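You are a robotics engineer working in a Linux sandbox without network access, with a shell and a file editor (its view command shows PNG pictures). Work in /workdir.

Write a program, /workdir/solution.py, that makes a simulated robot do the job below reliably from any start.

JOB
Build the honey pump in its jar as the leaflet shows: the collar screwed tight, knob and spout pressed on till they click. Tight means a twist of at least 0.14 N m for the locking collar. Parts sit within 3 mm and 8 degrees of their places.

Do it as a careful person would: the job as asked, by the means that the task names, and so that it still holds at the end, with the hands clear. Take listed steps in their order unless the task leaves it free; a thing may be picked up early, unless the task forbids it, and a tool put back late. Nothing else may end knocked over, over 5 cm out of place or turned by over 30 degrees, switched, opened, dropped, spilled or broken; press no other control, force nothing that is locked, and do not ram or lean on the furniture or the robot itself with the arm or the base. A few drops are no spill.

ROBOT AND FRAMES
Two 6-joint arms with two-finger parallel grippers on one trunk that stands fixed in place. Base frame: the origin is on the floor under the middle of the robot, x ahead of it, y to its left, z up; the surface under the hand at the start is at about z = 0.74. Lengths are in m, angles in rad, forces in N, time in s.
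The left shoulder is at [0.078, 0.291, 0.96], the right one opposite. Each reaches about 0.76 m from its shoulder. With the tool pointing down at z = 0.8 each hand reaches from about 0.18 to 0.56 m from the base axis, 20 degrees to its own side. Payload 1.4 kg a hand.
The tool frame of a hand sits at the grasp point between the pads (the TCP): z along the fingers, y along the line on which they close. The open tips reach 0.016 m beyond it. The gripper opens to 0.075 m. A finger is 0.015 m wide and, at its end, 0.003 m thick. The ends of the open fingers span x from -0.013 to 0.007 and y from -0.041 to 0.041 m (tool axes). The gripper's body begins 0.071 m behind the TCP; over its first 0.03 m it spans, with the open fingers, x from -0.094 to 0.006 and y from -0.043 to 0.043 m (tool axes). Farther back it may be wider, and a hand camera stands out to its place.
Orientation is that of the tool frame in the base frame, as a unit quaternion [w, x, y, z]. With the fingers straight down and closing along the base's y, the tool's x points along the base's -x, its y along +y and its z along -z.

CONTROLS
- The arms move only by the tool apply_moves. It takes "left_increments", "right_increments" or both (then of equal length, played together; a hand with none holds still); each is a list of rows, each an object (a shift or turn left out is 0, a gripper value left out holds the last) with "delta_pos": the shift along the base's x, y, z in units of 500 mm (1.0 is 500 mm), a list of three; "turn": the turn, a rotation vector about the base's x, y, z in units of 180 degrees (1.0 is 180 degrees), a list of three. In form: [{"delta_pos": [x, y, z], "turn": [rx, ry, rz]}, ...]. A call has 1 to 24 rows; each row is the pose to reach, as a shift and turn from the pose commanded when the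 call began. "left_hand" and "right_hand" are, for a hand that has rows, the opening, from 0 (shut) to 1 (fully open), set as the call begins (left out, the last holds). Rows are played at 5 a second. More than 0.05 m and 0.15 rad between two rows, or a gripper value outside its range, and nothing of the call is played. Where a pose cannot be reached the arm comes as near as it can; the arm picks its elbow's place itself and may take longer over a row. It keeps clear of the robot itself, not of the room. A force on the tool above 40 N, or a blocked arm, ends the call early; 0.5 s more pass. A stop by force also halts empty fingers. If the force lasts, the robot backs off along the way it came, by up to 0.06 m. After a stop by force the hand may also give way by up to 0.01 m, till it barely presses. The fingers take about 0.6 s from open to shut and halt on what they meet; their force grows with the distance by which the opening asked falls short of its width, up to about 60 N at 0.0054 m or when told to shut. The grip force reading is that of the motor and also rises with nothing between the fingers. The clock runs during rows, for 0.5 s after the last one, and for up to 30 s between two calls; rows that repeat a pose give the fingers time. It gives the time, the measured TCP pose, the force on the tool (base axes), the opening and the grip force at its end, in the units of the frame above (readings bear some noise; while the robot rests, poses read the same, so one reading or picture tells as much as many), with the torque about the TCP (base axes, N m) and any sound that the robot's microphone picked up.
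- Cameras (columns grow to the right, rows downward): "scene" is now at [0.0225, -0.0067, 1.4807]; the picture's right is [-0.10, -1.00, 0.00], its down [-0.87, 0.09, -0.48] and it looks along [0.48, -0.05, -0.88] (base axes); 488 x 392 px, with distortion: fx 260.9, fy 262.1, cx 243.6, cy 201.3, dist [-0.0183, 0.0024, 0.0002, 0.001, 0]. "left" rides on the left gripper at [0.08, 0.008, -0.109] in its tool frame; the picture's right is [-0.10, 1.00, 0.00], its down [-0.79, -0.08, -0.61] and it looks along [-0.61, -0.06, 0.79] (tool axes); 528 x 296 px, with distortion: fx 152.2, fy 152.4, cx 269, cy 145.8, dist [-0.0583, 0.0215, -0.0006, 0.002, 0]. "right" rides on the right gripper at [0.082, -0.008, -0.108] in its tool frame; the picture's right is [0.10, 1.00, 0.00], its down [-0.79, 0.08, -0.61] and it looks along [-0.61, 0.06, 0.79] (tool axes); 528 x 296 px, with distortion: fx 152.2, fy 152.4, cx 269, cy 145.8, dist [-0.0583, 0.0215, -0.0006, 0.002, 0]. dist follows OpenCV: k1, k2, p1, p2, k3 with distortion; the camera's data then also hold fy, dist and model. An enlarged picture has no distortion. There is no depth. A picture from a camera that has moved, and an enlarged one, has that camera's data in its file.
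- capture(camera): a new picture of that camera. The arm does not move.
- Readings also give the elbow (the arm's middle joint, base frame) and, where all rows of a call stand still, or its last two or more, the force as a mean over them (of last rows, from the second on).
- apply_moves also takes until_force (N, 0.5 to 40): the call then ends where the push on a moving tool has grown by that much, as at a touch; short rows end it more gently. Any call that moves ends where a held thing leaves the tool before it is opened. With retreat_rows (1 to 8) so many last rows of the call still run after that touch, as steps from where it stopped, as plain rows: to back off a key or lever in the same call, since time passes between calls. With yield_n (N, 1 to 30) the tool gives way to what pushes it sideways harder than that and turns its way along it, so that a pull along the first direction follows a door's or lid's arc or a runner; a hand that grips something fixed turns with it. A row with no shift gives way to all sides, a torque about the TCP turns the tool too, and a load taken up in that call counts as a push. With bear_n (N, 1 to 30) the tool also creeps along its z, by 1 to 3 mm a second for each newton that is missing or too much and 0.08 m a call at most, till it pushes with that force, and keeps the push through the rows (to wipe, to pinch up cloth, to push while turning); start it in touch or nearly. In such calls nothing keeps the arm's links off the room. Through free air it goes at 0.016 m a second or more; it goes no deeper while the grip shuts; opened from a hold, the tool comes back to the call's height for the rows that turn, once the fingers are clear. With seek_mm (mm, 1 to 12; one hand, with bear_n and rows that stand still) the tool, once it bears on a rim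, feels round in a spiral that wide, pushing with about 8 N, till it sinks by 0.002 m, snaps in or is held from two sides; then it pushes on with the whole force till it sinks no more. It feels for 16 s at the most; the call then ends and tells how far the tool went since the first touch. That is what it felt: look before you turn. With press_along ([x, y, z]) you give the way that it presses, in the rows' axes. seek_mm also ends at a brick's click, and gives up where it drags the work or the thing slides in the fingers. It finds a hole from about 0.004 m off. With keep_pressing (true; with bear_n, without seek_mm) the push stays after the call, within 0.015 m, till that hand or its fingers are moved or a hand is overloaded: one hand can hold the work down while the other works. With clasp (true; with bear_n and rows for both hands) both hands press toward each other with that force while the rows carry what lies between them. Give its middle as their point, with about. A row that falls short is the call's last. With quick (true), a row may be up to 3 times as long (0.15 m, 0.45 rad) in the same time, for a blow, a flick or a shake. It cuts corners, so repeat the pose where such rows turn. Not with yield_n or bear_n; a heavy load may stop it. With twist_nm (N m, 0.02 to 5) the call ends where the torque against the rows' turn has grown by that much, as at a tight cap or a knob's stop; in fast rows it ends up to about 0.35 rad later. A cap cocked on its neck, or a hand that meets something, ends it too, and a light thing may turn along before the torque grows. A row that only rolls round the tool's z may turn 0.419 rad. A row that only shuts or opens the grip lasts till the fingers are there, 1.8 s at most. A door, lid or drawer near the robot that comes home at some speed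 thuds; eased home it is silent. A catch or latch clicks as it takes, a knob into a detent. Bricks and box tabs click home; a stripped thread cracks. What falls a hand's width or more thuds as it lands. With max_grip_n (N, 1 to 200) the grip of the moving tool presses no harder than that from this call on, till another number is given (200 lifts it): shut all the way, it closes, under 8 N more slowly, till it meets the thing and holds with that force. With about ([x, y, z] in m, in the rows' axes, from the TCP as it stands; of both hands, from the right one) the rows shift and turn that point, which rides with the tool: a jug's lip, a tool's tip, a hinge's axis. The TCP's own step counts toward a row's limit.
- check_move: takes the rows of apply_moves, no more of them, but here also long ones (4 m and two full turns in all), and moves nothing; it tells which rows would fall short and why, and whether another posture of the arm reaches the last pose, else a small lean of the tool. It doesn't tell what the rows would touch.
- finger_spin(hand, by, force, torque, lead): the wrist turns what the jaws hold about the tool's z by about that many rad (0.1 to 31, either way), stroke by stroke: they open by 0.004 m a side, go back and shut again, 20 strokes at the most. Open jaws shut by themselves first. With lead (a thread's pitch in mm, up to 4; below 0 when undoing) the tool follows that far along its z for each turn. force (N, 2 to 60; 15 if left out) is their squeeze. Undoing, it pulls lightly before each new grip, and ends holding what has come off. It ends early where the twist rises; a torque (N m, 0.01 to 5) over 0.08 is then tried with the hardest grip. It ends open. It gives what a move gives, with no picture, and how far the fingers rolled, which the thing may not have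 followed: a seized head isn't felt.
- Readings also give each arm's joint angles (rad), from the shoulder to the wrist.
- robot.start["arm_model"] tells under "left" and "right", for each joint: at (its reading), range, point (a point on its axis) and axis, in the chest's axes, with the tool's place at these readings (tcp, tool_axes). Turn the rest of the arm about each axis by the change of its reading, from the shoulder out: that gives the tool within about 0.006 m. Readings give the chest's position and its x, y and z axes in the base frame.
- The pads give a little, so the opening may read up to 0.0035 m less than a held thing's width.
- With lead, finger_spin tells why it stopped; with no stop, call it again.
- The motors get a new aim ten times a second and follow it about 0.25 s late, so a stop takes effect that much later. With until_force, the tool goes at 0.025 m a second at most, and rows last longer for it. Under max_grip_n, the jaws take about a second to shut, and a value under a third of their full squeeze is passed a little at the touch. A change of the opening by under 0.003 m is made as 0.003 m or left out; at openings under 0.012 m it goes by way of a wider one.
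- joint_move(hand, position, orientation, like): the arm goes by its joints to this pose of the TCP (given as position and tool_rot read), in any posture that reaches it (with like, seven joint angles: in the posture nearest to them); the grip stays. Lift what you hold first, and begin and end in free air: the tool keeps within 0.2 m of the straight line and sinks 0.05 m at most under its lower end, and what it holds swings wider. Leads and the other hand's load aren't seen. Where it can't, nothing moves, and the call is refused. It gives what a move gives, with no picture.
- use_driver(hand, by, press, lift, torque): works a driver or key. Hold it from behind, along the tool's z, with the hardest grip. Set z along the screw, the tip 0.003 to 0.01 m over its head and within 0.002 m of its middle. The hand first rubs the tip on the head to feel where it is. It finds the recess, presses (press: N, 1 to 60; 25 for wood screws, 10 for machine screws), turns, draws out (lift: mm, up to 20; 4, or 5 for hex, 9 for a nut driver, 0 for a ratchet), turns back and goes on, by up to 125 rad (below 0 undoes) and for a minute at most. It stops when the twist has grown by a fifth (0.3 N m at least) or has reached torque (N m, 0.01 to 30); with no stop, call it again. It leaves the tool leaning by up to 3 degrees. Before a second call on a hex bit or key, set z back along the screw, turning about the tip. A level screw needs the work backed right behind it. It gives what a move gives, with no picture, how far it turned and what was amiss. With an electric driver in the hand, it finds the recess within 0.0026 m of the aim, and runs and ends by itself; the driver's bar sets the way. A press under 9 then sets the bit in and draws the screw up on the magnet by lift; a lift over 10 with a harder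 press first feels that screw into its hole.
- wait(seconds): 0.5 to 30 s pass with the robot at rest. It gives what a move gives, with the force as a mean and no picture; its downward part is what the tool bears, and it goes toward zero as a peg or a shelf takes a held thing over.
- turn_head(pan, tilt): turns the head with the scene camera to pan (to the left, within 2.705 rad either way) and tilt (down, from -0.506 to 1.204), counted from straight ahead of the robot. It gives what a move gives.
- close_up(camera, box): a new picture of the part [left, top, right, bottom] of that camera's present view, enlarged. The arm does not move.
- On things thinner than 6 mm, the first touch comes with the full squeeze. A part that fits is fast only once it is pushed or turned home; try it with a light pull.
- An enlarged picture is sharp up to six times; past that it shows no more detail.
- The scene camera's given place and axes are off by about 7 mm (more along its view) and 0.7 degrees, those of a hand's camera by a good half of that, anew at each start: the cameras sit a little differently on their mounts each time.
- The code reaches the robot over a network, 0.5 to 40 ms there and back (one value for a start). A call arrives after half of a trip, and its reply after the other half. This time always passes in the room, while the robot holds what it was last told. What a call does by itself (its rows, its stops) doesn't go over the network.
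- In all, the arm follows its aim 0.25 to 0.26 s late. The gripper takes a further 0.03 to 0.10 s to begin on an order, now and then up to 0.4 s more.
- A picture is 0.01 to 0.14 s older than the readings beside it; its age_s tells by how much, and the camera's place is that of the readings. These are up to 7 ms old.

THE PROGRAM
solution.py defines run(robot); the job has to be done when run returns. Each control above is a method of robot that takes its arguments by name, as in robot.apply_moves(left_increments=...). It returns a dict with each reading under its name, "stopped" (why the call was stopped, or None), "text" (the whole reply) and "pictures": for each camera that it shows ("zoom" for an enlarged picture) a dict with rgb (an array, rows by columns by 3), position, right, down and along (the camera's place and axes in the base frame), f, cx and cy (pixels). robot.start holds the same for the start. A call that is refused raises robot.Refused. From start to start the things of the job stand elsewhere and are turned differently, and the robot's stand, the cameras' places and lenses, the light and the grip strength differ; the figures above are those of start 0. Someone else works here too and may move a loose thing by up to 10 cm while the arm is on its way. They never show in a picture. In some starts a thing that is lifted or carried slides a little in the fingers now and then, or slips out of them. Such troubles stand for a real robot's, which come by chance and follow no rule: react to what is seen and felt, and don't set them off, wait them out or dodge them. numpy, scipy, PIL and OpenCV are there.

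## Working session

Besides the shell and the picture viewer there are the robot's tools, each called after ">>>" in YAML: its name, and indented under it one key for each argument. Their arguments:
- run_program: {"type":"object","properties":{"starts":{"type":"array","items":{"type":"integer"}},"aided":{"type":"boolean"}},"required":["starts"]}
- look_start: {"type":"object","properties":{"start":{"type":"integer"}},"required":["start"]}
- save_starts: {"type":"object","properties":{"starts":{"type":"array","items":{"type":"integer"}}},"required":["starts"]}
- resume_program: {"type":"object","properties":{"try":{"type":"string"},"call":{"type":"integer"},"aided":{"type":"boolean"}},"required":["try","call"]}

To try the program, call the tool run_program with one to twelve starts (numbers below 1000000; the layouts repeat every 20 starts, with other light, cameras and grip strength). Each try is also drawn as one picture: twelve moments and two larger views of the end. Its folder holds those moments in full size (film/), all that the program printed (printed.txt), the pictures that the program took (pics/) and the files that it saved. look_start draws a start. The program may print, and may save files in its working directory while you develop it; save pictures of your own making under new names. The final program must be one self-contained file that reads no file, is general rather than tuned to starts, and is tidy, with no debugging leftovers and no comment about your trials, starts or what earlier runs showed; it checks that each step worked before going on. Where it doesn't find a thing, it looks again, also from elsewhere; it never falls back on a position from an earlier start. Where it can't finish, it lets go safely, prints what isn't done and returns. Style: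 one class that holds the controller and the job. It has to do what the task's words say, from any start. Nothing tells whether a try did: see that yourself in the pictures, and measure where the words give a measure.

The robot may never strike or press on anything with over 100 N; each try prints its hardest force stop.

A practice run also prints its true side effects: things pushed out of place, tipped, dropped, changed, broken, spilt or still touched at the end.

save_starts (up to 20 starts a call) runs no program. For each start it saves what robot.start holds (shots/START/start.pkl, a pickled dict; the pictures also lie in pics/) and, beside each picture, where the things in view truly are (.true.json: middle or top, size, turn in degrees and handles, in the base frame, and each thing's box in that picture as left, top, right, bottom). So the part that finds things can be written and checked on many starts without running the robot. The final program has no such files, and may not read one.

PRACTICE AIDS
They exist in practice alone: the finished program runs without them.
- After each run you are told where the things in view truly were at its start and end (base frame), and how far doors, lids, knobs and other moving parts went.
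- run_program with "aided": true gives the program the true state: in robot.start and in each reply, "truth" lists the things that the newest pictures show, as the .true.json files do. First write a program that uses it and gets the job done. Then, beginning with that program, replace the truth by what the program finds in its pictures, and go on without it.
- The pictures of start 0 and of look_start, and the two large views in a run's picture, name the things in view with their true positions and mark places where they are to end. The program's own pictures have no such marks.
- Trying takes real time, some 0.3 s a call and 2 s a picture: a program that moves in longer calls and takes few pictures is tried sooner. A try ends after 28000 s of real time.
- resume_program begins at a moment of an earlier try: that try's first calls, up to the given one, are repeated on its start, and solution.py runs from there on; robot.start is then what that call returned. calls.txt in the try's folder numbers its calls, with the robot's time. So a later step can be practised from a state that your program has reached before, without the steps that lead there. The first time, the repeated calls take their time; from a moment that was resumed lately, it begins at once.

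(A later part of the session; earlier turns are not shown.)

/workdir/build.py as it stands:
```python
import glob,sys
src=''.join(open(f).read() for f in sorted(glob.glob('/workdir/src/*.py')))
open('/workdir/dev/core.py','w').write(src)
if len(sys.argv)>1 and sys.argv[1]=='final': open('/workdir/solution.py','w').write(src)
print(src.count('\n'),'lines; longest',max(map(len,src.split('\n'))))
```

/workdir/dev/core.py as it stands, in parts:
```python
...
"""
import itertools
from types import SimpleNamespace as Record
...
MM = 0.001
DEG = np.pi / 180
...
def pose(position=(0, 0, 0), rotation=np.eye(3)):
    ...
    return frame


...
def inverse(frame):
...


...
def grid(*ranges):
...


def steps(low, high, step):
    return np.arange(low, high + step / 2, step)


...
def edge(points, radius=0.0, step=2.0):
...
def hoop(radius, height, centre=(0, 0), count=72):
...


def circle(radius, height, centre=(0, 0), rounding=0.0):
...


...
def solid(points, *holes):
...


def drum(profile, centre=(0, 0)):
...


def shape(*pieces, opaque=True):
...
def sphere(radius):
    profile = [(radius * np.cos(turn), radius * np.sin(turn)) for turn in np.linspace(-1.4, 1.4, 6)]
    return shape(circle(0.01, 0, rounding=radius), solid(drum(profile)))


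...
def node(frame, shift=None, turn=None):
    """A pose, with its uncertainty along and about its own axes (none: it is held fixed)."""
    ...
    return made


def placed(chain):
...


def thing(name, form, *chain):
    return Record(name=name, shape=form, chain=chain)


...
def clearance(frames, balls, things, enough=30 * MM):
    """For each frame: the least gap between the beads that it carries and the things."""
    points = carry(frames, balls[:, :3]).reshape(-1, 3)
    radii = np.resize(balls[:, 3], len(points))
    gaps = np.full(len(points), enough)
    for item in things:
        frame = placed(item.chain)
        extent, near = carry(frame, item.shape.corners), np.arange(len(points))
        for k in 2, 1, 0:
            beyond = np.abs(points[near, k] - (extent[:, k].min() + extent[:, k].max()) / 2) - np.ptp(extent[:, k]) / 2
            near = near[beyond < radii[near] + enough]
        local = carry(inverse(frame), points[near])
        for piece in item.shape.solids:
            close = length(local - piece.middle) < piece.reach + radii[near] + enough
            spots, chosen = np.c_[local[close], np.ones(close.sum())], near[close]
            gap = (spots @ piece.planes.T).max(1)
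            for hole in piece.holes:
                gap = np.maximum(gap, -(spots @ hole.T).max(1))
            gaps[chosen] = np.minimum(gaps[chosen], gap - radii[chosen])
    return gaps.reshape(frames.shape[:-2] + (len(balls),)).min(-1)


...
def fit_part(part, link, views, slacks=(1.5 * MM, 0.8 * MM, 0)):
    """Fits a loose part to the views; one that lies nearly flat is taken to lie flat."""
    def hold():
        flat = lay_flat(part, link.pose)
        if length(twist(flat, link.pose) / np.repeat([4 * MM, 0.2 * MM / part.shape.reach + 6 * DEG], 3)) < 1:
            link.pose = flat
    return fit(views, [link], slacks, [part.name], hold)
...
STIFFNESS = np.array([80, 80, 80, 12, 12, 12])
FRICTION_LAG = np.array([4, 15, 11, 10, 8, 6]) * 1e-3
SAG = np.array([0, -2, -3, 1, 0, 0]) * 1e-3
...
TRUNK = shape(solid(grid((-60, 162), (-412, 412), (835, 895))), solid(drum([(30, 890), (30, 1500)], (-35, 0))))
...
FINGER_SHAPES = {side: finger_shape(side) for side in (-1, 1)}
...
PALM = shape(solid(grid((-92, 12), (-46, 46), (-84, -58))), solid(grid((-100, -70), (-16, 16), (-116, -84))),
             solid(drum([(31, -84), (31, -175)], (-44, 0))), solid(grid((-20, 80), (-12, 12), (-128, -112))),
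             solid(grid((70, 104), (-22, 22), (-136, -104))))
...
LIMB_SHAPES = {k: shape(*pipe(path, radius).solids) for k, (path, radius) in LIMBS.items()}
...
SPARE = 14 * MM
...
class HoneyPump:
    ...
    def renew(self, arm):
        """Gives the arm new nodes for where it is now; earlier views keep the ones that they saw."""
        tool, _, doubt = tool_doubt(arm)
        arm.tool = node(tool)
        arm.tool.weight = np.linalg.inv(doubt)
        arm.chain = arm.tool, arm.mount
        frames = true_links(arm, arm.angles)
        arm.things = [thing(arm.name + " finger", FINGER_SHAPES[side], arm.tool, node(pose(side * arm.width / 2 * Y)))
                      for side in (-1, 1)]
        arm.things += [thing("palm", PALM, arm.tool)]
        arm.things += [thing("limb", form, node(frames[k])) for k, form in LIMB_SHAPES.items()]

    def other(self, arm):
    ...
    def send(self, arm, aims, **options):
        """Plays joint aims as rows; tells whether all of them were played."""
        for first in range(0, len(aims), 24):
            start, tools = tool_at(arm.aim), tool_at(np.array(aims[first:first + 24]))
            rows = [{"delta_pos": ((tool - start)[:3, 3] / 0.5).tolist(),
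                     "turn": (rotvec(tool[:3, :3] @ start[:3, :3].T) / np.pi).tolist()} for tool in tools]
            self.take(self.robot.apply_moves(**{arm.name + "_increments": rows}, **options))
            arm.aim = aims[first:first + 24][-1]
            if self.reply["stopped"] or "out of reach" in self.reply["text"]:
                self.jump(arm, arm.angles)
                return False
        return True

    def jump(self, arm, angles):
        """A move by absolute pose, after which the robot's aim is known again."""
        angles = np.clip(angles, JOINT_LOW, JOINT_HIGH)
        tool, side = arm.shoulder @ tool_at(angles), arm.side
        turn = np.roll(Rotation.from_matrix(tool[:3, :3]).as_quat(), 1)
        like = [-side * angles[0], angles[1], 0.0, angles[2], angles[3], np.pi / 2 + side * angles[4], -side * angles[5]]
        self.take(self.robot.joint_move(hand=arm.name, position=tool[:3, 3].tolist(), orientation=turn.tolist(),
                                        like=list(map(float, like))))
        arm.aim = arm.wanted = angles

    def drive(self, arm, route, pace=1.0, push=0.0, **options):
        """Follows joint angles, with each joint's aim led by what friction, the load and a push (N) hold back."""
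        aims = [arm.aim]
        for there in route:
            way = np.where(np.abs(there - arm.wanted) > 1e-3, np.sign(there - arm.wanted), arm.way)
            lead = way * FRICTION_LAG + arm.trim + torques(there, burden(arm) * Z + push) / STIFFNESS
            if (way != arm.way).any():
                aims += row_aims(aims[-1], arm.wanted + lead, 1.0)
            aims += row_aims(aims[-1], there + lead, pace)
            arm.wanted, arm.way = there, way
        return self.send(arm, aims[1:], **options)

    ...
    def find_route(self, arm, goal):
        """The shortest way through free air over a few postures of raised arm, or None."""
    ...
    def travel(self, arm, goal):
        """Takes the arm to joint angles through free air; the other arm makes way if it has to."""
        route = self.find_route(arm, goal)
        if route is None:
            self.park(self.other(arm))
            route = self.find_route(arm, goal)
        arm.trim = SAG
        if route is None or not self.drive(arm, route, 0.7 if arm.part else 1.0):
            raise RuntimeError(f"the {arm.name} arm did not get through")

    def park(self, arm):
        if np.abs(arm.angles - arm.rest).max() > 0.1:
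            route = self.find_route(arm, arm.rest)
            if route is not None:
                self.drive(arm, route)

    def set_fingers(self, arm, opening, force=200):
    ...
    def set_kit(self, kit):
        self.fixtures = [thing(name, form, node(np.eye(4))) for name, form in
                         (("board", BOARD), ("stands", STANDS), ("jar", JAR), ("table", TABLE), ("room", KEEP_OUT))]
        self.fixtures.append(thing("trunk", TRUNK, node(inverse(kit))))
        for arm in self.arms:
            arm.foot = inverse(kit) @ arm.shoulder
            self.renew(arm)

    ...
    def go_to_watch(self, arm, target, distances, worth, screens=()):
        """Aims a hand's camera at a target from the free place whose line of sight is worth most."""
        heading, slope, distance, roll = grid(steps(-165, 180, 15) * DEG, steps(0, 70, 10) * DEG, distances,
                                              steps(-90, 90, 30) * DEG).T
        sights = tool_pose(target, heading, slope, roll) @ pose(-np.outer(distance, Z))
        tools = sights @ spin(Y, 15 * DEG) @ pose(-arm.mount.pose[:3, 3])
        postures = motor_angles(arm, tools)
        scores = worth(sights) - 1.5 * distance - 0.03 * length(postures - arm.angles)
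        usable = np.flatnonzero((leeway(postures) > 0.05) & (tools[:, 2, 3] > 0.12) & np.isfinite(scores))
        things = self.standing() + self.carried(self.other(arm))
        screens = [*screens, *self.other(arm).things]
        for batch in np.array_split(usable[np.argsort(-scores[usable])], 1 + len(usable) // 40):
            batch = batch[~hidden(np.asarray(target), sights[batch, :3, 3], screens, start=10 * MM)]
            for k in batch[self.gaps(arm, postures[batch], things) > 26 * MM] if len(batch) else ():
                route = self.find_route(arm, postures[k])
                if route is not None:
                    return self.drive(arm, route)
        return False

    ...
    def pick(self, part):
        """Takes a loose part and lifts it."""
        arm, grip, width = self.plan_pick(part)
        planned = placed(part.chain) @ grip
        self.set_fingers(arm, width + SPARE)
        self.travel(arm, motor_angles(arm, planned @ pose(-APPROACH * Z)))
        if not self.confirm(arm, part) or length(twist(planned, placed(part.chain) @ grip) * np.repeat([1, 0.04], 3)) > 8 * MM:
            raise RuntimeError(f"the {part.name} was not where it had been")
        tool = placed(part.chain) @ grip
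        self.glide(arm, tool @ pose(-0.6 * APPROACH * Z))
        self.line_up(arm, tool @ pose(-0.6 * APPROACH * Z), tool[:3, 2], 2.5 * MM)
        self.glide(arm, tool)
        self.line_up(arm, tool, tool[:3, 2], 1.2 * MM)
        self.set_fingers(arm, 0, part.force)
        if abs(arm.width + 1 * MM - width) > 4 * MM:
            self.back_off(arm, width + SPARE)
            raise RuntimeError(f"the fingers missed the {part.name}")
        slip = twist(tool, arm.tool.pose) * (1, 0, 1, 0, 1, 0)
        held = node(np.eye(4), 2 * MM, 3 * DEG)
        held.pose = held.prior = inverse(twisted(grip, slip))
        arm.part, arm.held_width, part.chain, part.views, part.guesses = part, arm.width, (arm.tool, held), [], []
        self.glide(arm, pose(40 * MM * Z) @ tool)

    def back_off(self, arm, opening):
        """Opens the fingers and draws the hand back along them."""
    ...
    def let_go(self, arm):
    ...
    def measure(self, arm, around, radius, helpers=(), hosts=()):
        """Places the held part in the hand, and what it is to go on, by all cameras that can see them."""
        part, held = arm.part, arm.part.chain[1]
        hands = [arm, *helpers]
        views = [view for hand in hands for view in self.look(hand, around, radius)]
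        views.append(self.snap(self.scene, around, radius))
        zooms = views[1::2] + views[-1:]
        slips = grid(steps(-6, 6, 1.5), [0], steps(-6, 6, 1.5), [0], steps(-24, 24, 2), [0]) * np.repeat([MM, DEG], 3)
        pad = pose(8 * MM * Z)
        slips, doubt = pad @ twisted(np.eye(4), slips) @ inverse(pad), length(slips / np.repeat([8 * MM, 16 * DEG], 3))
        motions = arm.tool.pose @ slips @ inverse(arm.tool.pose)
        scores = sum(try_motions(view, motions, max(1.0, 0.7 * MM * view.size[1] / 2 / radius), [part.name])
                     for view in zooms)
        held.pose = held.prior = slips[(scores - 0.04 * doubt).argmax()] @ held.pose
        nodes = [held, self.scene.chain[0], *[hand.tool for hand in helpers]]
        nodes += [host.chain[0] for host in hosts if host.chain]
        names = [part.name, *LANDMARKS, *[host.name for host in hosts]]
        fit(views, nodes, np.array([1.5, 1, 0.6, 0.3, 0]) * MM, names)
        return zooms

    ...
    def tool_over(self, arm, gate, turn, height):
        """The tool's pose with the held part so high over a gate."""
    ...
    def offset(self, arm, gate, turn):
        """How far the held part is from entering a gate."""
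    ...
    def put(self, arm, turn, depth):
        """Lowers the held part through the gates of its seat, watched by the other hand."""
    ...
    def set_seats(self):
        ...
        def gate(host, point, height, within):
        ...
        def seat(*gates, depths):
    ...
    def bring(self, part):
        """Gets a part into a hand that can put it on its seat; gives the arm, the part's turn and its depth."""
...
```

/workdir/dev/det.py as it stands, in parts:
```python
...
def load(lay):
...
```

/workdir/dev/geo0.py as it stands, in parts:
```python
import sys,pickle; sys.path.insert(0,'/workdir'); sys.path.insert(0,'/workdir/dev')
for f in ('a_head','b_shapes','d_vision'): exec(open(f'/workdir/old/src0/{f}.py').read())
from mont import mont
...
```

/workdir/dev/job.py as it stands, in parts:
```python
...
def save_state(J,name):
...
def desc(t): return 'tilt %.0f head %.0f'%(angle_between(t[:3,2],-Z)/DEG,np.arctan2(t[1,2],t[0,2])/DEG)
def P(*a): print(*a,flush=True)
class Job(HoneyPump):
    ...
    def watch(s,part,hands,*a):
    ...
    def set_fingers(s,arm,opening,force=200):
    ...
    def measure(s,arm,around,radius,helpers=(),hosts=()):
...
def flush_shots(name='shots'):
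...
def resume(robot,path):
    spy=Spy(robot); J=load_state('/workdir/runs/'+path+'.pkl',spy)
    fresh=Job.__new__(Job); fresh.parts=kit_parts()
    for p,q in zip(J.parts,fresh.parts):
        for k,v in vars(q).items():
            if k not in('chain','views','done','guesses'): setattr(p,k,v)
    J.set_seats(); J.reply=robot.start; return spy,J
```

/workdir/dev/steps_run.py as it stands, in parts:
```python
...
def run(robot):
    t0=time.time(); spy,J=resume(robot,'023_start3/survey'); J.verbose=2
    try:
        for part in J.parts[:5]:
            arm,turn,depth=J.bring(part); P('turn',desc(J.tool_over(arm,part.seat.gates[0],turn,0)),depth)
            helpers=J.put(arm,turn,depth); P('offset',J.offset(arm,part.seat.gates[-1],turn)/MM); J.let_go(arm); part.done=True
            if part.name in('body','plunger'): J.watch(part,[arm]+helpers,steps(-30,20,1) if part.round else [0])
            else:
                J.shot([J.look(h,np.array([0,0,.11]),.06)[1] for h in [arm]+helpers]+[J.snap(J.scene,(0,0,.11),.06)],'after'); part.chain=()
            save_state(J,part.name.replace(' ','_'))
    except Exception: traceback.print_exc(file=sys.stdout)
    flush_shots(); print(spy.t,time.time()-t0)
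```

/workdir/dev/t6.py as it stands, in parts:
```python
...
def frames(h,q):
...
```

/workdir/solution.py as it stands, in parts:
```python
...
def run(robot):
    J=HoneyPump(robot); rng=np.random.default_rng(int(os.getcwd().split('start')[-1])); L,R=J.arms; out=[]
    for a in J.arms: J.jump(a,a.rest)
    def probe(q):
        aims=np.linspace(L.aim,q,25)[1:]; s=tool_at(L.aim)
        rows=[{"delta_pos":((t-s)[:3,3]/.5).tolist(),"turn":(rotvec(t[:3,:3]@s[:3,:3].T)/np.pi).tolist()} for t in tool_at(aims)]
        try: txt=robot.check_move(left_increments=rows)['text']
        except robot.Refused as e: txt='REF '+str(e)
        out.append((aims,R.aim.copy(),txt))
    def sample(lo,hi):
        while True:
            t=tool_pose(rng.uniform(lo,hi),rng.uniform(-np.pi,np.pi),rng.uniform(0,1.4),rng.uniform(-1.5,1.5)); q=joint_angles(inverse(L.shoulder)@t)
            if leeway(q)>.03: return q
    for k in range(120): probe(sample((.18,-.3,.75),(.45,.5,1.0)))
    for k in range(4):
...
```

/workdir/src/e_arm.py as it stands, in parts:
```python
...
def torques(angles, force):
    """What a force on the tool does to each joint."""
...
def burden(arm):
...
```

```bash
cd /workdir
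python3 - <<'E'
import re
def sub(f,a,b,n=1):
    p='/workdir/src/'+f+'.py'; s=open(p).read(); assert s.count(a)>=1,(f,a); open(p,'w').write(s.replace(a,b) if n==0 else s.replace(a,b,n))
sub('b_shapes','''    return shape(circle(0.01, 0, rounding=radius), solid(drum(profile)))''',
'''    return shape(*[edge(np.roll(hoop(0.01, 0), k, 1), radius, 0.005) for k in range(3)], solid(drum(profile)))''')
sub('d_vision','''def thing(name, form, *chain):
    return Record(name=name, shape=form, chain=chain)''','''def thing(name, form, *chain, margin=0.0):
    return Record(name=name, shape=form, chain=chain, margin=margin)''')
sub('d_vision','''    radii = np.resize(balls[:, 3], len(points))
    gaps = np.full(len(points), enough)
    for item in things:
        frame = placed(item.chain)
''','''    gaps = np.full(len(points), enough)
    for item in things:
        frame, radii = placed(item.chain), np.resize(balls[:, 3] + item.margin, len(points))
''')
sub('d_wfind','''    def hold():
        flat''','''    def hold():
        if "ball" in part.name:
            link.pose = pose(link.pose[:3, 3])
        flat''')
sub('g_control','''        arm.things = [thing(arm.name + " finger", FINGER_SHAPES[side], arm.tool, node(pose(side * arm.width / 2 * Y)))
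                      for side in (-1, 1)]
        arm.things += [thing("palm", PALM, arm.tool)]
        arm.things += [thing("limb", form, node(frames[k])) for k, form in LIMB_SHAPES.items()]
''','''        pieces = [(arm.name + " finger", FINGER_SHAPES[side], arm.tool, node(pose(side * arm.width / 2 * Y)))
                  for side in (-1, 1)]
        pieces += [("palm", PALM, arm.tool), *[("limb", form, node(frames[k])) for k, form in LIMB_SHAPES.items()]]
        arm.things = [thing(*piece, margin=25 * MM) for piece in pieces]
''')
sub('h_look','''thing("trunk", TRUNK, node(inverse(kit))))''','''thing("trunk", TRUNK, node(inverse(kit)), margin=12 * MM))''')
sub('g_control','''            if self.reply["stopped"] or "out of reach" in self.reply["text"]:
                self.jump(arm, arm.angles)
                return False
        return True
''','''            if self.reply["stopped"] or "out of reach" in self.reply["text"]:
                arm.aim, arm.wanted, arm.adrift = arm.angles + self.lead(arm, arm.angles, arm.way), arm.angles, True
            if arm.part and arm.width < arm.part.width - 3 * MM:
                part, arm.part = arm.part, None
                part.chain = ()
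                raise RuntimeError(f"the {part.name} slipped out of the fingers")
            if arm.wanted is arm.angles:
                return False
        return True
''')
sub('g_control','''        arm.aim = arm.wanted = angles

''','''        arm.aim, arm.wanted, arm.adrift = angles, angles, False

    def lead(self, arm, angles, way, push=0.0):
        """How far each joint's aim has to be ahead for what friction, the load and a push (N) hold back."""
        return way * FRICTION_LAG + arm.trim + torques(angles, burden(arm) * Z + push) / STIFFNESS

''')
sub('g_control','''        """Follows joint angles, with each joint's aim led by what friction, the load and a push (N) hold back."""
''','''        """Follows joint angles; tells whether it got to the last of them."""
''')
sub('g_control','''            lead = way * FRICTION_LAG + arm.trim + torques(there, burden(arm) * Z + push) / STIFFNESS
''','''            lead = self.lead(arm, there, way, push)
''')
sub('g_control','''        """Takes the arm to joint angles through free air; the other arm makes way if it has to."""
        route = self.find_route(arm, goal)
        if route is None:
            self.park(self.other(arm))
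            route = self.find_route(arm, goal)
        arm.trim = SAG
        if route is None or not self.drive(arm, route, 0.7 if arm.part else 1.0):
            raise RuntimeError(f"the {arm.name} arm did not get through")

    def park(self, arm):
        if np.abs(arm.angles - arm.rest).max() > 0.1:
            route = self.find_route(arm, arm.rest)
            if route is not None:
                self.drive(arm, route)
''','''        """Takes the arm to joint angles through free air, with the other arm out of its way."""
        self.park(self.other(arm))
        if not self.follow(arm, self.find_route(arm, goal)):
            raise RuntimeError(f"the {arm.name} arm did not get through")

    def follow(self, arm, route):
        arm.trim = SAG
        return route is not None and self.drive(arm, route, 0.7 if arm.part else 1.0)

    def park(self, arm):
        away = np.abs(arm.angles - arm.rest).max() > 0.1
        if (not away or self.follow(arm, self.find_route(arm, arm.rest))) and arm.adrift:
            with contextlib.suppress(self.robot.Refused):
                self.jump(arm, arm.rest)
''')
sub('a_head','import itertools','import contextlib\nimport itertools')
sub('h_look','''                    return self.drive(arm, route)''','''                    return self.follow(arm, route)''')
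sub('k_handle','''        self.set_fingers(arm, 0, part.force)
        if abs(arm.width + 1 * MM - width) > 4 * MM:
            self.back_off(arm, width + SPARE)
            raise RuntimeError(f"the fingers missed the {part.name}")
''','''        self.set_fingers(arm, 0, 8)
        if abs(arm.width - width) > 3.5 * MM:
            self.back_off(arm, width + SPARE)
            raise RuntimeError(f"the fingers missed the {part.name}")
        self.set_fingers(arm, 0, part.force)
''')
sub('k_handle','arm.part, arm.held_width, part.chain','arm.part, part.width, part.chain')
sub('k_handle','''grid(steps(-6, 6, 1.5), [0], steps(-6, 6, 1.5), [0], steps(-24, 24, 2), [0]) * np.repeat([MM, DEG], 3)''',
'''twist_grid(steps(-12, 12, 1.5), [0], steps(-12, 12, 1.5), [0], steps(-24, 24, 2), [0])''')
sub('a_head','''def steps(low''','''def twist_grid(*ranges):
    """All shifts (mm) and turns (degrees) from six ranges."""
    return grid(*ranges) * np.repeat([MM, DEG], 3)


def steps(low''')
E
cat > dev/ed.py <<'E'
def sub(f,a,b,n=1):
    p='/workdir/src/'+f+'.py'; s=open(p).read(); assert s.count(a)>=1,(f,a); assert n==0 or s.count(a)==1,('many',f,a); open(p,'w').write(s.replace(a,b))
E
python3 - <<'E'
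p='/workdir/dev/job.py'; s=open(p).read()
s=s.replace("    J.set_seats(); J.reply=robot.start; return spy,J","""    for a in J.arms:
        a.adrift=getattr(a,'adrift',False)
        for t in a.things: t.margin=.025
    for t in J.fixtures: t.margin=.012*(t.name=='trunk')
    J.set_seats(); J.reply=robot.start; return spy,J""")
open(p,'w').write(s)
E
python3 build.py
sed -i "s#'023_start3/survey'#'024_start3/body'#; s/J.parts\[:5\]/J.parts[1:6]/" dev/steps_run.py; cp dev/steps_run.py solution.py
```

```text
1643 lines; longest 127
```

>>> resume_program:
  try: "024_start3"
  call: 68

```text
start 3: the program ran to its end; ended at 290 s after 200 calls; force stops 0; side effects: hp lid is still touched; picture: runs/028_start3/film.png
truly, at the start (base frame, m): pump body middle [0.421, 0.097, 0.81], turned -10.0 degrees; valve ball middle [0.29, 0.12, 0.768], turned -90.0 degrees; valve ball middle [0.29, 0.03, 0.768], turned -90.0 degrees; pump spring middle [0.538, 0.128, 0.767], turned -32.0 degrees; pump plunger middle [0.451, 0.179, 0.796], turned -64.0 degrees; jar lid middle [0.492, -0.3, 0.768], turned 6.0 degrees; portion ring middle [0.336, -0.082, 0.759], turned -25.0 degrees; locking collar middle [0.228, -0.26, 0.761], turned -5.0 degrees; pump knob middle [0.367, -0.341, 0.766], turned 110.0 degrees; pump spout middle [0.238, -0.356, 0.752], turned -119.0 degrees; honey jar middle [0.415, -0.085, 0.799], turned -90.0 degrees; pump board middle [0.385, -0.085, 0.77], turned -90.0 degrees; green staff t-shirt middle [0.4, -0.505, 0.784], its own corners (two of the hem, then the upper outer ends) [[0.304, -0.523, 0.742], [0.415, -0.489, 0.741], [0.306, -0.603, 0.749], [0.324, -0.443, 0.741]], the middle of its top edge [0.506, -0.535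, 0.746], 12% lying open
truly, at the end (base frame, m): pump body middle [0.415, -0.086, 0.814], turned -90.0 degrees; pump plunger middle [0.415, -0.066, 0.879], turned -74.0 degrees; jar lid middle [0.491, -0.3, 0.806], turned 6.0 degrees; portion ring middle [0.336, -0.082, 0.759], turned -25.0 degrees; locking collar middle [0.228, -0.26, 0.761], turned -5.0 degrees; pump knob middle [0.367, -0.341, 0.766], turned 110.0 degrees; pump spout middle [0.238, -0.356, 0.752], turned -119.0 degrees; honey jar middle [0.415, -0.085, 0.799], turned -90.0 degrees; pump board middle [0.385, -0.085, 0.77], turned -90.0 degrees; pump leaflet middle [0.72, -0.209, 0.873], turned -80.0 degrees; green staff t-shirt middle [0.4, -0.505, 0.784], its own corners (two of the hem, then the upper outer ends) [[0.304, -0.523, 0.742], [0.415, -0.489, 0.741], [0.306, -0.603, 0.749], [0.324, -0.443, 0.741]], the middle of its top edge [0.506, -0.535, 0.746], 12% lying open
 0.7 -0.1  1.4  0.1] moved [-0.1  0.7  0.9] at [ -1.7  22.2 138.7] [ 0.6 -1.8] agree [0.75 0.62 0.8 ] host [-0.3  0.1  4.4] [ 0.   0.3 -0.1]
[215]   glide [-1.9  1.1 -2.3] F [0.6, -0.6, -0.2]  
[219]   line_up 4 [-2.5  1.8 -2.4] -> [-0.2 -0.  -0.3]
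[224] measure plunger slip [ 0.8 -0.  -1.1  0.1 -1.3 -0. ] moved [0.5 0.7 0.6] at [  0.5  20.7 121.7] [-0.7  1.1] agree [0.75 0.64 0.81] host [-0.2  0.1  4.4] [ 0.   0.1 -0. ]
[230]   line_up 6 [0.5 0.7 0.2] -> [-0.1 -0.3  1.9]
[235] measure plunger slip [-0.   0.   0.4  0.  -0.3 -0. ] moved [ 0.2 -0.1 -0.1] at [  0.1  19.6 123.3] [-0.1  0.1] agree [0.77 0.66 0.77] host [-0.3  0.2  4.1] [-0.   0.3  0.1]
[238]   line_up 3 [-0.2 -0.5  2.3] -> [-0.3  0.2 -1.6]
[243] measure plunger slip [-0.  -0.   0.1 -0.   0.2  0. ] moved [-0.2 -0.1  0.3] at [ -0.2  20.3 119.8] [ 0.1 -0.1] agree [0.81 0.58 0.76] host [-0.1  0.1  4.2] [-0.   0.2  0. ]
[244]   glide [-0.3 -1.   0.2] F [-0.1, 0.4, 0.9]  
[245]   glide [ 0.3 -1.6  3.5] F [-0.1, 0.7, 3.4]  
offset [  0.0784  -1.7623 -31.4725]
[246]   fingers 18.0 -> 18.0  0N 
[247]   glide [ 0.9 -0.4  1.9] F [1.6, -1.3, 0.7]  
[252] watch plunger [ 1.3 19.6 84.8] [-1.2  0.1] [0.67 0.67 0.62]
== state plunger at call 252
[255] confirm lid right 0.22 0.4/0 [ 0.2 -0.2  0.  -0.  -0.   0. ]
[255] plan lid right [2.67 0.97] w 48.8 tilt 8 head 96
[256]   fingers 62.8 -> 62.9  0N 
[260] confirm lid right 0.29 0.3/0 [ 0.   0.1  0.  -0.  -0.   0. ]
[261]   glide [-0.8  0.6  0. ] F [0.9, 0.2, 0.7]  
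[262]   glide [-0.3  0.3  0.9] F [-0.9, -0.3, 0.5]  
[263]   fingers 0.0 -> 49.9  6N 
[264]   fingers 0.0 -> 49.3  56N 
[265]   glide [-0.4  0.8 -3.1] F [0.3, -0.4, -0.9]  
[268] measure lid slip [ 0.2  0.1 -1.3  0.2  0.4  0.4] moved [-0.7 -1.   0.6] at [  76.  -215.9   39.3] [0.4 0.3] agree [0.78 0.81]
turn tilt 8 head 1 0.026000000000000002
Traceback (most recent call last):
  File "solution.py", line 8, in run
    helpers=J.put(arm,turn,depth); P('offset',J.offset(arm,part.seat.gates[-1],turn)/MM); J.let_go(arm); part.done=True
  File "/workdir/dev/core.py", line 1560, in put
    self.travel(arm, motor_angles(arm, self.tool_over(arm, gates[0], turn, HOVER)))
    ~~~~~~~~~~~^^^^^^^^^^^^^^^^^^^^^^^^^^^^^^^^^^^^^^^^^^^^^^^^^^^^^^^^^^^^^^^^^^^^
  File "/workdir/dev/core.py", line 1189, in travel
    raise RuntimeError(f"the {arm.name} arm did not get through")
RuntimeError: the right arm did not get through
{'apply_moves': [95, 191.6], 'capture': [43, 23.8], 'close_up': [62, 28.8]} 278.55976939201355
```

```bash
cd /workdir; head -c 9000 runs/028_start3/printed.txt
```

```text
[71] confirm first ball left 0.54  [-0.2 -0.3  1.3  0.  -0.   0. ]
[71] plan first ball right [3.47 0.71] w 16.0 tilt 23 head 75
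[72]   fingers 30.0 -> 29.9  0N 
[76] confirm first ball right 0.54  [-0.3 -0.8 -0.8  0.   0.   0. ]
[77]   glide [-0.8 -1.8 -2.1] F [-1.3, -1.2, 0.3]  
[79]   line_up 2 [-0.8 -1.8 -2.1] -> [0.7 1.4 1.5]
[80]   glide [0.5 1.4 1.4] F [-1.5, -1.2, 0.9]  
[81]   line_up 1 [0.5 1.4 1.4] -> [ 0.5  0.2 -0.1]
[82]   fingers 0.0 -> 15.0  6N 
[83]   fingers 0.0 -> 15.0  19N 
[84]   glide [-0.   2.   0.5] F [0.1, -0.1, -0.1]  
[87] measure first ball slip [-1.   0.3  3.  -0.  -4.   0. ] moved [ 0.7  2.5 -3. ] at [-125.1  117.8   51.5] [-1.2 -3.9] agree [0.93 0.  ]
turn tilt 19 head 30 0.002
[94] measure first ball slip [ 0.8  0.1 -2.7  0.   4.  -0. ] moved [-2.3  0.1  2.7] at [ -3.8  21.2 151.3] [3.8 1.7] agree [0.77 0.57 0.64] host [1.2 0.6 4.8] [ 0.  -1.1  0.4]
[95]   glide [ 0.  -1.  -0.2] F [1.1, 1.3, 0.5]  
[96]   glide [ 1.4 -1.1  1.7] F [-0.2, 0.0, 1.4]  
offset [ 1.5304 -1.0813 -0.2632]
[97]   fingers 24.0 -> 24.0  0N 
[98]   glide [ 0.3 -0.3  0.5] F [-0.4, -0.3, -0.1]  
== state first_ball at call 103
[106] confirm second ball left 0.49  [-0.2 -0.2  2.   0.  -0.   0. ]
[106] plan second ball right [3.51 0.8 ] w 16.0 tilt 30 head 75
[107]   fingers 30.0 -> 29.9  0N 
[111] confirm second ball right 0.54  [-0.  -0.1 -0.3  0.   0.   0. ]
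[112]   glide [ 1.5 -1.   0.5] F [-1.1, -1.4, -0.2]  
[113]   glide [ 0.2 -0.2  0.6] F [0.0, -1.6, -0.1]  
[114]   fingers 0.0 -> 15.0  6N 
[115]   fingers 0.0 -> 15.0  18N 
[116]   glide [-1.6  1.2 -0.2] F [0.0, 0.2, -0.5]  
[119] measure second ball slip [-1.7  0.3  2.9  0.   2.   0. ] moved [ 1.   1.9 -1.9] at [-126.5  205.5   49.9] [0.5 2.3] agree [0.69 0.  ]
turn tilt 32 head 30 0.002
[126] measure second ball slip [ 1.3 -0.1 -2.9  0.   2.  -0. ] moved [-2.  -0.8  1.5] at [ -5.6 -27.2 139.2] [2.3 1.3] agree [0.71 0.56 0.  ] host [-0.5 -0.1  4. ] [0.1 0.2 0. ]
[127]   glide [-1.5 -0.3 -3.1] F [-1.1, 0.1, -0.1]  
[128]   line_up 1 [-1.7 -0.4 -3.2] -> [ 0.  -0.1  1. ]
[133] measure second ball slip [-0.3 -0.1  0.1 -0.   2.   0. ] moved [ 0.7 -0.6  0.3] at [  0.6 -27.1 121.9] [1.3 0.9] agree [0.76 0.68 0.  ] host [-0.4 -0.2  4.3] [-0.   0.2 -0. ]
[134]   glide [ 1.  -0.5  3.4] F [0.8, 1.0, 0.3]  
offset [ 1.1334 -0.5155  1.4755]
[135] !! None ['heard: thud'] 
[135]   fingers 24.0 -> 24.0  0N heard: thud
[136]   glide [0.1 1.3 2.7] F [0.2, 0.2, 0.4]  
== state second_ball at call 141
[144] confirm spring left 0.28 1.1/0 [ -1.   -0.2  -0.    0.    0.  155.5]
[144] plan spring left [1.64 0.44] w 22.0 tilt 38 head -48
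[145]   fingers 36.0 -> 36.1  0N 
[149] confirm spring left 0.27 1.1/0 [-0.2  0.1 -0.  -0.   0.   2.5]
[150]   glide [ 0.4 -0.6  0.8] F [-1.5, 0.6, -0.3]  
[151]   glide [0.1 0.2 0.7] F [-1.2, 1.0, 0.7]  
[152]   fingers 0.0 -> 21.8  11N 
[153]   fingers 0.0 -> 21.8  11N 
[154]   glide [-0.3 -0.5 -2. ] F [-0.9, 0.9, -0.4]  
[157] measure spring slip [ 1.2 -0.4  0.4 -0.6 -1.4 -0.9] moved [ 0.5 -1.  -1.2] at [121.6 214.3  20.6] [-0.4  0.7] agree [0.61 0.55]
turn tilt 36 head -61 0.022
[164] measure spring slip [ 0.1  0.2  0.2  0.8 -0.6  0.8] moved [ 0.2 -0.9  0.6] at [ -1.8  18.5 140.5] [-0.4  0.2] agree [0.61 0.5  0.55] host [-0.1 -0.1  4.4] [-0.2  0.1 -0.1]
[165]   glide [-2.2 -0.8 -0.7] F [0.9, -1.5, 0.2]  
[170]   line_up 5 [-2.3 -0.8 -0.7] -> [-0.4  0.2 -1.2]
[175] measure spring slip [ 0.  -0.1 -0.3 -0.4  0.4  0.1] moved [0.9 1.  0.8] at [  0.6  21.5 120.9] [-0.2 -0.7] agree [0.54 0.48 0.59] host [-0.3  0.   4.5] [-0.1  0.1 -0.2]
[177]   line_up 2 [ 0.7  1.3 -0.6] -> [-0.4 -0.3 -0.3]
[182] measure spring slip [ 0.3  0.1 -0.3  0.8 -0.1  0.5] moved [0.2 0.9 0.4] at [ -0.3  20.8 121.6] [0.4 0.3] agree [0.57 0.51 0.52] host [-0.3 -0.   4.6] [-0.1  0.   0.2]
[183]   glide [1.  1.2 0.1] F [0.1, -0.1, 0.4]  
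[184]   glide [-0.5  0.5  0.1] F [1.2, -0.2, 0.8]  
offset [ -0.6224   0.4161 -21.8951]
[185]   fingers 30.8 -> 30.8  0N 
[186]   glide [0.6 0.3 0.6] F [0.1, -2.0, 0.5]  
== state spring at call 191
[194] confirm plunger left 0.22 1.4/0 [ 0.4 -0.2  0.   0.  -0.  -0. ]
[194] plan plunger left [1.14 0.51] w 9.7 tilt 45 head -48
[195]   fingers 23.7 -> 23.8  0N 
[199] confirm plunger left 0.12 1.5/0 [ 0.  -0.1  0.  -0.   0.  -0. ]
[200]   glide [0.1 1.2 0.2] F [-1.1, 0.0, -0.1]  
[201]   glide [0.1 0.2 0.6] F [-1.2, 0.5, 1.0]  
[202]   fingers 0.0 -> 9.5  9N 
[203]   fingers 0.0 -> 9.0  60N 
[204]   glide [-0.9  0.3 -0.4] F [0.0, 0.4, -1.3]  
[207] measure plunger slip [-1.5 -0.2  0.2  0.1 -0.4 -0.1] moved [ 0.9 -1.   0.7] at [ 34.3 266.5  39.1] [0.4 0. ] agree [0.74 0.75]
turn tilt 45 head -60 0.035
[214] measure plunger slip [-0.3  0.1  0.7 -0.1  1.4  0.1] moved [-0.1  0.7  0.9] at [ -1.7  22.2 138.7] [ 0.6 -1.8] agree [0.75 0.62 0.8 ] host [-0.3  0.1  4.4] [ 0.   0.3 -0.1]
[215]   glide [-1.9  1.1 -2.3] F [0.6, -0.6, -0.2]  
[219]   line_up 4 [-2.5  1.8 -2.4] -> [-0.2 -0.  -0.3]
[224] measure plunger slip [ 0.8 -0.  -1.1  0.1 -1.3 -0. ] moved [0.5 0.7 0.6] at [  0.5  20.7 121.7] [-0.7  1.1] agree [0.75 0.64 0.81] host [-0.2  0.1  4.4] [ 0.   0.1 -0. ]
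[230]   line_up 6 [0.5 0.7 0.2] -> [-0.1 -0.3  1.9]
[235] measure plunger slip [-0.   0.   0.4  0.  -0.3 -0. ] moved [ 0.2 -0.1 -0.1] at [  0.1  19.6 123.3] [-0.1  0.1] agree [0.77 0.66 0.77] host [-0.3  0.2  4.1] [-0.   0.3  0.1]
[238]   line_up 3 [-0.2 -0.5  2.3] -> [-0.3  0.2 -1.6]
[243] measure plunger slip [-0.  -0.   0.1 -0.   0.2  0. ] moved [-0.2 -0.1  0.3] at [ -0.2  20.3 119.8] [ 0.1 -0.1] agree [0.81 0.58 0.76] host [-0.1  0.1  4.2] [-0.   0.2  0. ]
[244]   glide [-0.3 -1.   0.2] F [-0.1, 0.4, 0.9]  
[245]   glide [ 0.3 -1.6  3.5] F [-0.1, 0.7, 3.4]  
offset [  0.0784  -1.7623 -31.4725]
[246]   fingers 18.0 -> 18.0  0N 
[247]   glide [ 0.9 -0.4  1.9] F [1.6, -1.3, 0.7]  
[252] watch plunger [ 1.3 19.6 84.8] [-1.2  0.1] [0.67 0.67 0.62]
== state plunger at call 252
[255] confirm lid right 0.22 0.4/0 [ 0.2 -0.2  0.  -0.  -0.   0. ]
[255] plan lid right [2.67 0.97] w 48.8 tilt 8 head 96
[256]   fingers 62.8 -> 62.9  0N 
[260] confirm lid right 0.29 0.3/0 [ 0.   0.1  0.  -0.  -0.   0. ]
[261]   glide [-0.8  0.6  0. ] F [0.9, 0.2, 0.7]  
[262]   glide [-0.3  0.3  0.9] F [-0.9, -0.3, 0.5]  
[263]   fingers 0.0 -> 49.9  6N 
[264]   fingers 0.0 -> 49.3  56N 
[265]   glide [-0.4  0.8 -3.1] F [0.3, -0.4, -0.9]  
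[268] measure lid slip [ 0.2  0.1 -1.3  0.2  0.4  0.4] moved [-0.7 -1.   0.6] at [  76.  -215.9   39.3] [0.4 0.3] agree [0.78 0.81]
turn tilt 8 head 1 0.026000000000000002
Traceback (most recent call last):
  File "solution.py", line 8, in run
    helpers=J.put(arm,turn,depth); P('offset',J.offset(arm,part.seat.gates[-1],turn)/MM); J.let_go(arm); part.done=True
  File "/workdir/dev/core.py", line 1560, in put
    self.travel(arm, motor_angles(arm, self.tool_over(arm, gates[0], turn, HOVER)))
    ~~~~~~~~~~~^^^^^^^^^^^^^^^^^^^^^^^^^^^^^^^^^^^^^^^^^^^^^^^^^^^^^^^^^^^^^^^^^^^^
  File "/workdir/dev/core.py", line 1189, in travel
    raise RuntimeError(f"the {arm.name} arm did not get through")
RuntimeError: the right arm did not get through
{'apply_moves': [95, 191.6], 'capture': [43, 23.8], 'close_up': [62, 28.8]} 278.55976939201355
```

View /workdir/runs/028_start3/shots0.png

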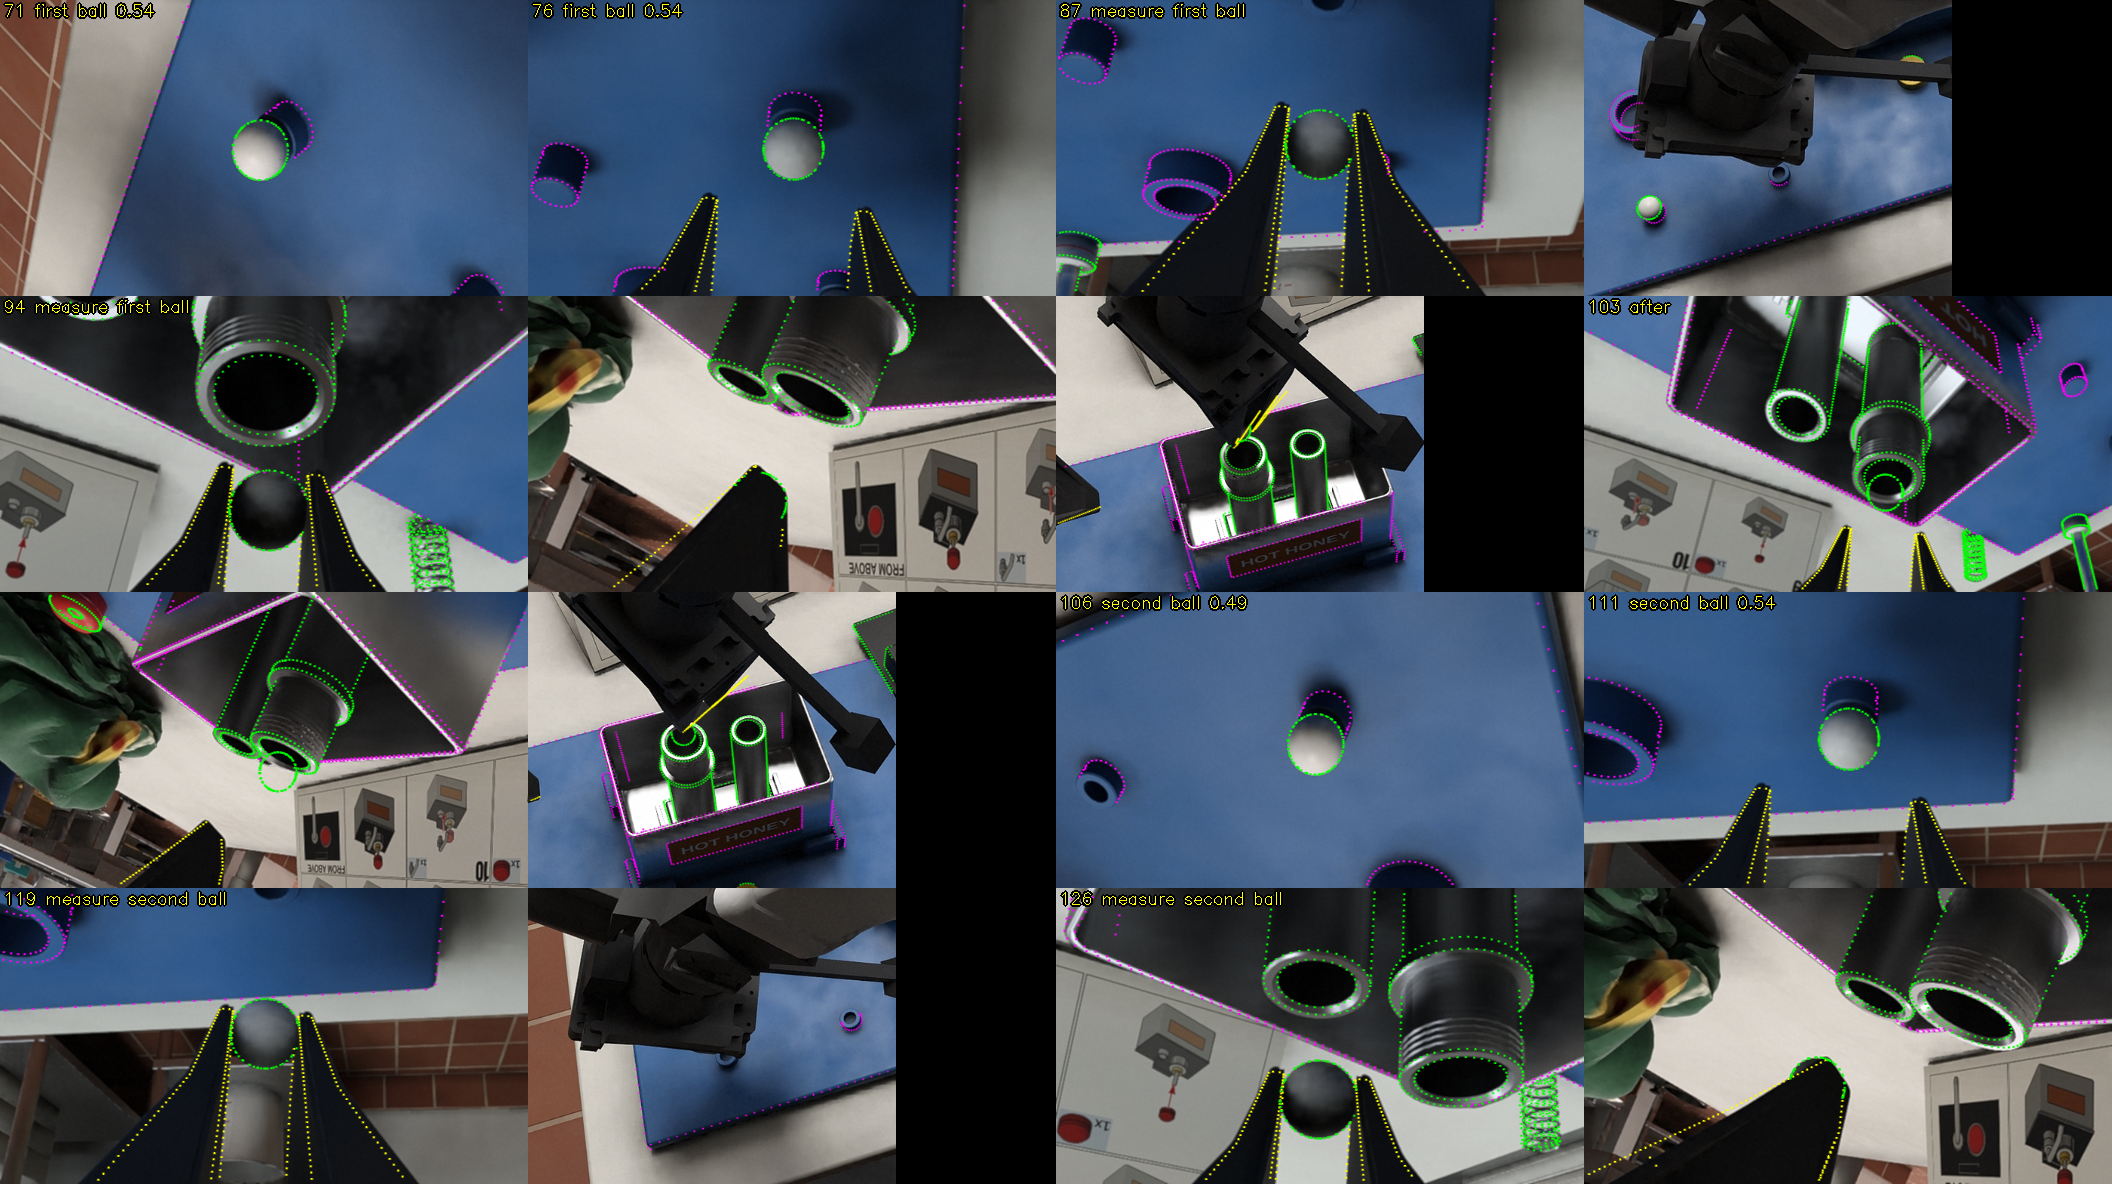

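```bash
cd /workdir; head -3 runs/028_start3/calls.txt | cut -c1-200; sed -n '250,254p' runs/028_start3/calls.txt | cut -c1-200; tail -2 runs/028_start3/calls.txt | cut -c1-200; python3 - <<'E'
import sys; sys.path.insert(0,'/workdir/dev')
from job import *
J,n=pickle.load(open('runs/028_start3/plunger.pkl','rb'))
print(J.reply['text']); print(J.reply.keys())
E
```

```text
1 3.3 s joint_move
2 4.8 s joint_move
3 4.8 s capture
250 264.6 s capture
251 264.7 s close_up
252 264.8 s close_up
253 268.5 s apply_moves
254 268.5 s capture
267 290.1 s close_up
268 290.2 s close_up
time_s: 264.4
left_position: [0.3988, -0.0556, 0.9463]
left_tool_rot: [0.384, 0.476, 0.772, -0.174]
left_wrist_force: [1.6, -1.3, 0.7]
left_ft_torque: [0.05, -0.02, 0.06]
left_width: 0.018
left_grasp_force: 0.1
left_joint angles: [0.782, 0.293, 0.0, 1.831, 0.155, 1.421, -0.253]
left_elbow: [0.128, 0.232, 1.2128]
right_position: [0.3471, -0.1559, 0.8992]
right_tool_rot: [0.181, 0.334, 0.757, 0.532]
right_wrist_force: [0.2, 0.2, -0.6]
right_ft_torque: [0.0, -0.01, 0.02]
right_width: 0.024
right_grasp_force: 0.0
right_joint angles: [-0.002, 0.089, 0.0, 2.857, -0.845, 0.815, 1.278]
right_elbow: [0.1031, -0.3001, 1.2231]
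left joints allow a turn about the tool's z of: [1.745, -2.269]
chest position: [-0.0001, 0.0001, 0.9599]
chest axes: [[1.0, 0.0, 0.0], [0.0, 1.0, 0.0], [0.0, 0.0, 1.0]]
head pan, tilt: [-0.311, 1.07]
dict_keys(['stopped', 'text', 'time_s', 'left_position', 'left_tool_rot', 'left_wrist_force', 'left_ft_torque', 'left_width', 'left_grasp_force', 'left_joint angles', 'left_elbow', 'right_position', 'right_tool_rot', 'right_wrist_force', 'right_ft_torque', 'right_width', 'right_grasp_force', 'right_joint angles', 'right_elbow', "left joints allow a turn about the tool's z of", 'chest position', 'chest axes', 'head pan, tilt', 'pictures'])
```

```bash
cd /workdir; python3 - <<'E'
import sys; sys.path.insert(0,'dev')
from ed import sub
sub('l_job',"seat(gate(kit.body, (0, 0, 112), 0, 0.6), depths=[26, 20, 14])","seat(gate(kit.body, (0, 0, 165), 0, 5), gate(kit.body, (0, 0, 112), 0, 0.6), depths=[26, 20, 14])")
E
python3 build.py
cat > solution.py <<'E'
import sys; sys.path.insert(0,'/workdir/dev')
from job import *
def run(robot):
    t0=time.time(); spy,J=resume(robot,'028_start3/plunger'); J.verbose=2
    try:
        for part in J.parts[5:7]:
            arm,turn,depth=J.bring(part); P('turn',desc(J.tool_over(arm,part.seat.gates[0],turn,0)),depth)
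            helpers=J.put(arm,turn,depth); P('offset',J.offset(arm,part.seat.gates[-1],turn)/MM)
            if part.name=='collar':
                J.measure(arm,np.array([0,.02,.12]),.05,helpers); save_state(J,'collar_on'); break
            J.let_go(arm); part.done=True
            J.watch(part,[arm]+helpers,steps(-10,10,1))
            save_state(J,part.name.replace(' ','_'))
    except Exception: traceback.print_exc(file=sys.stdout)
    flush_shots(); print(spy.t,time.time()-t0)
E
```

```text
1643 lines; longest 127
```

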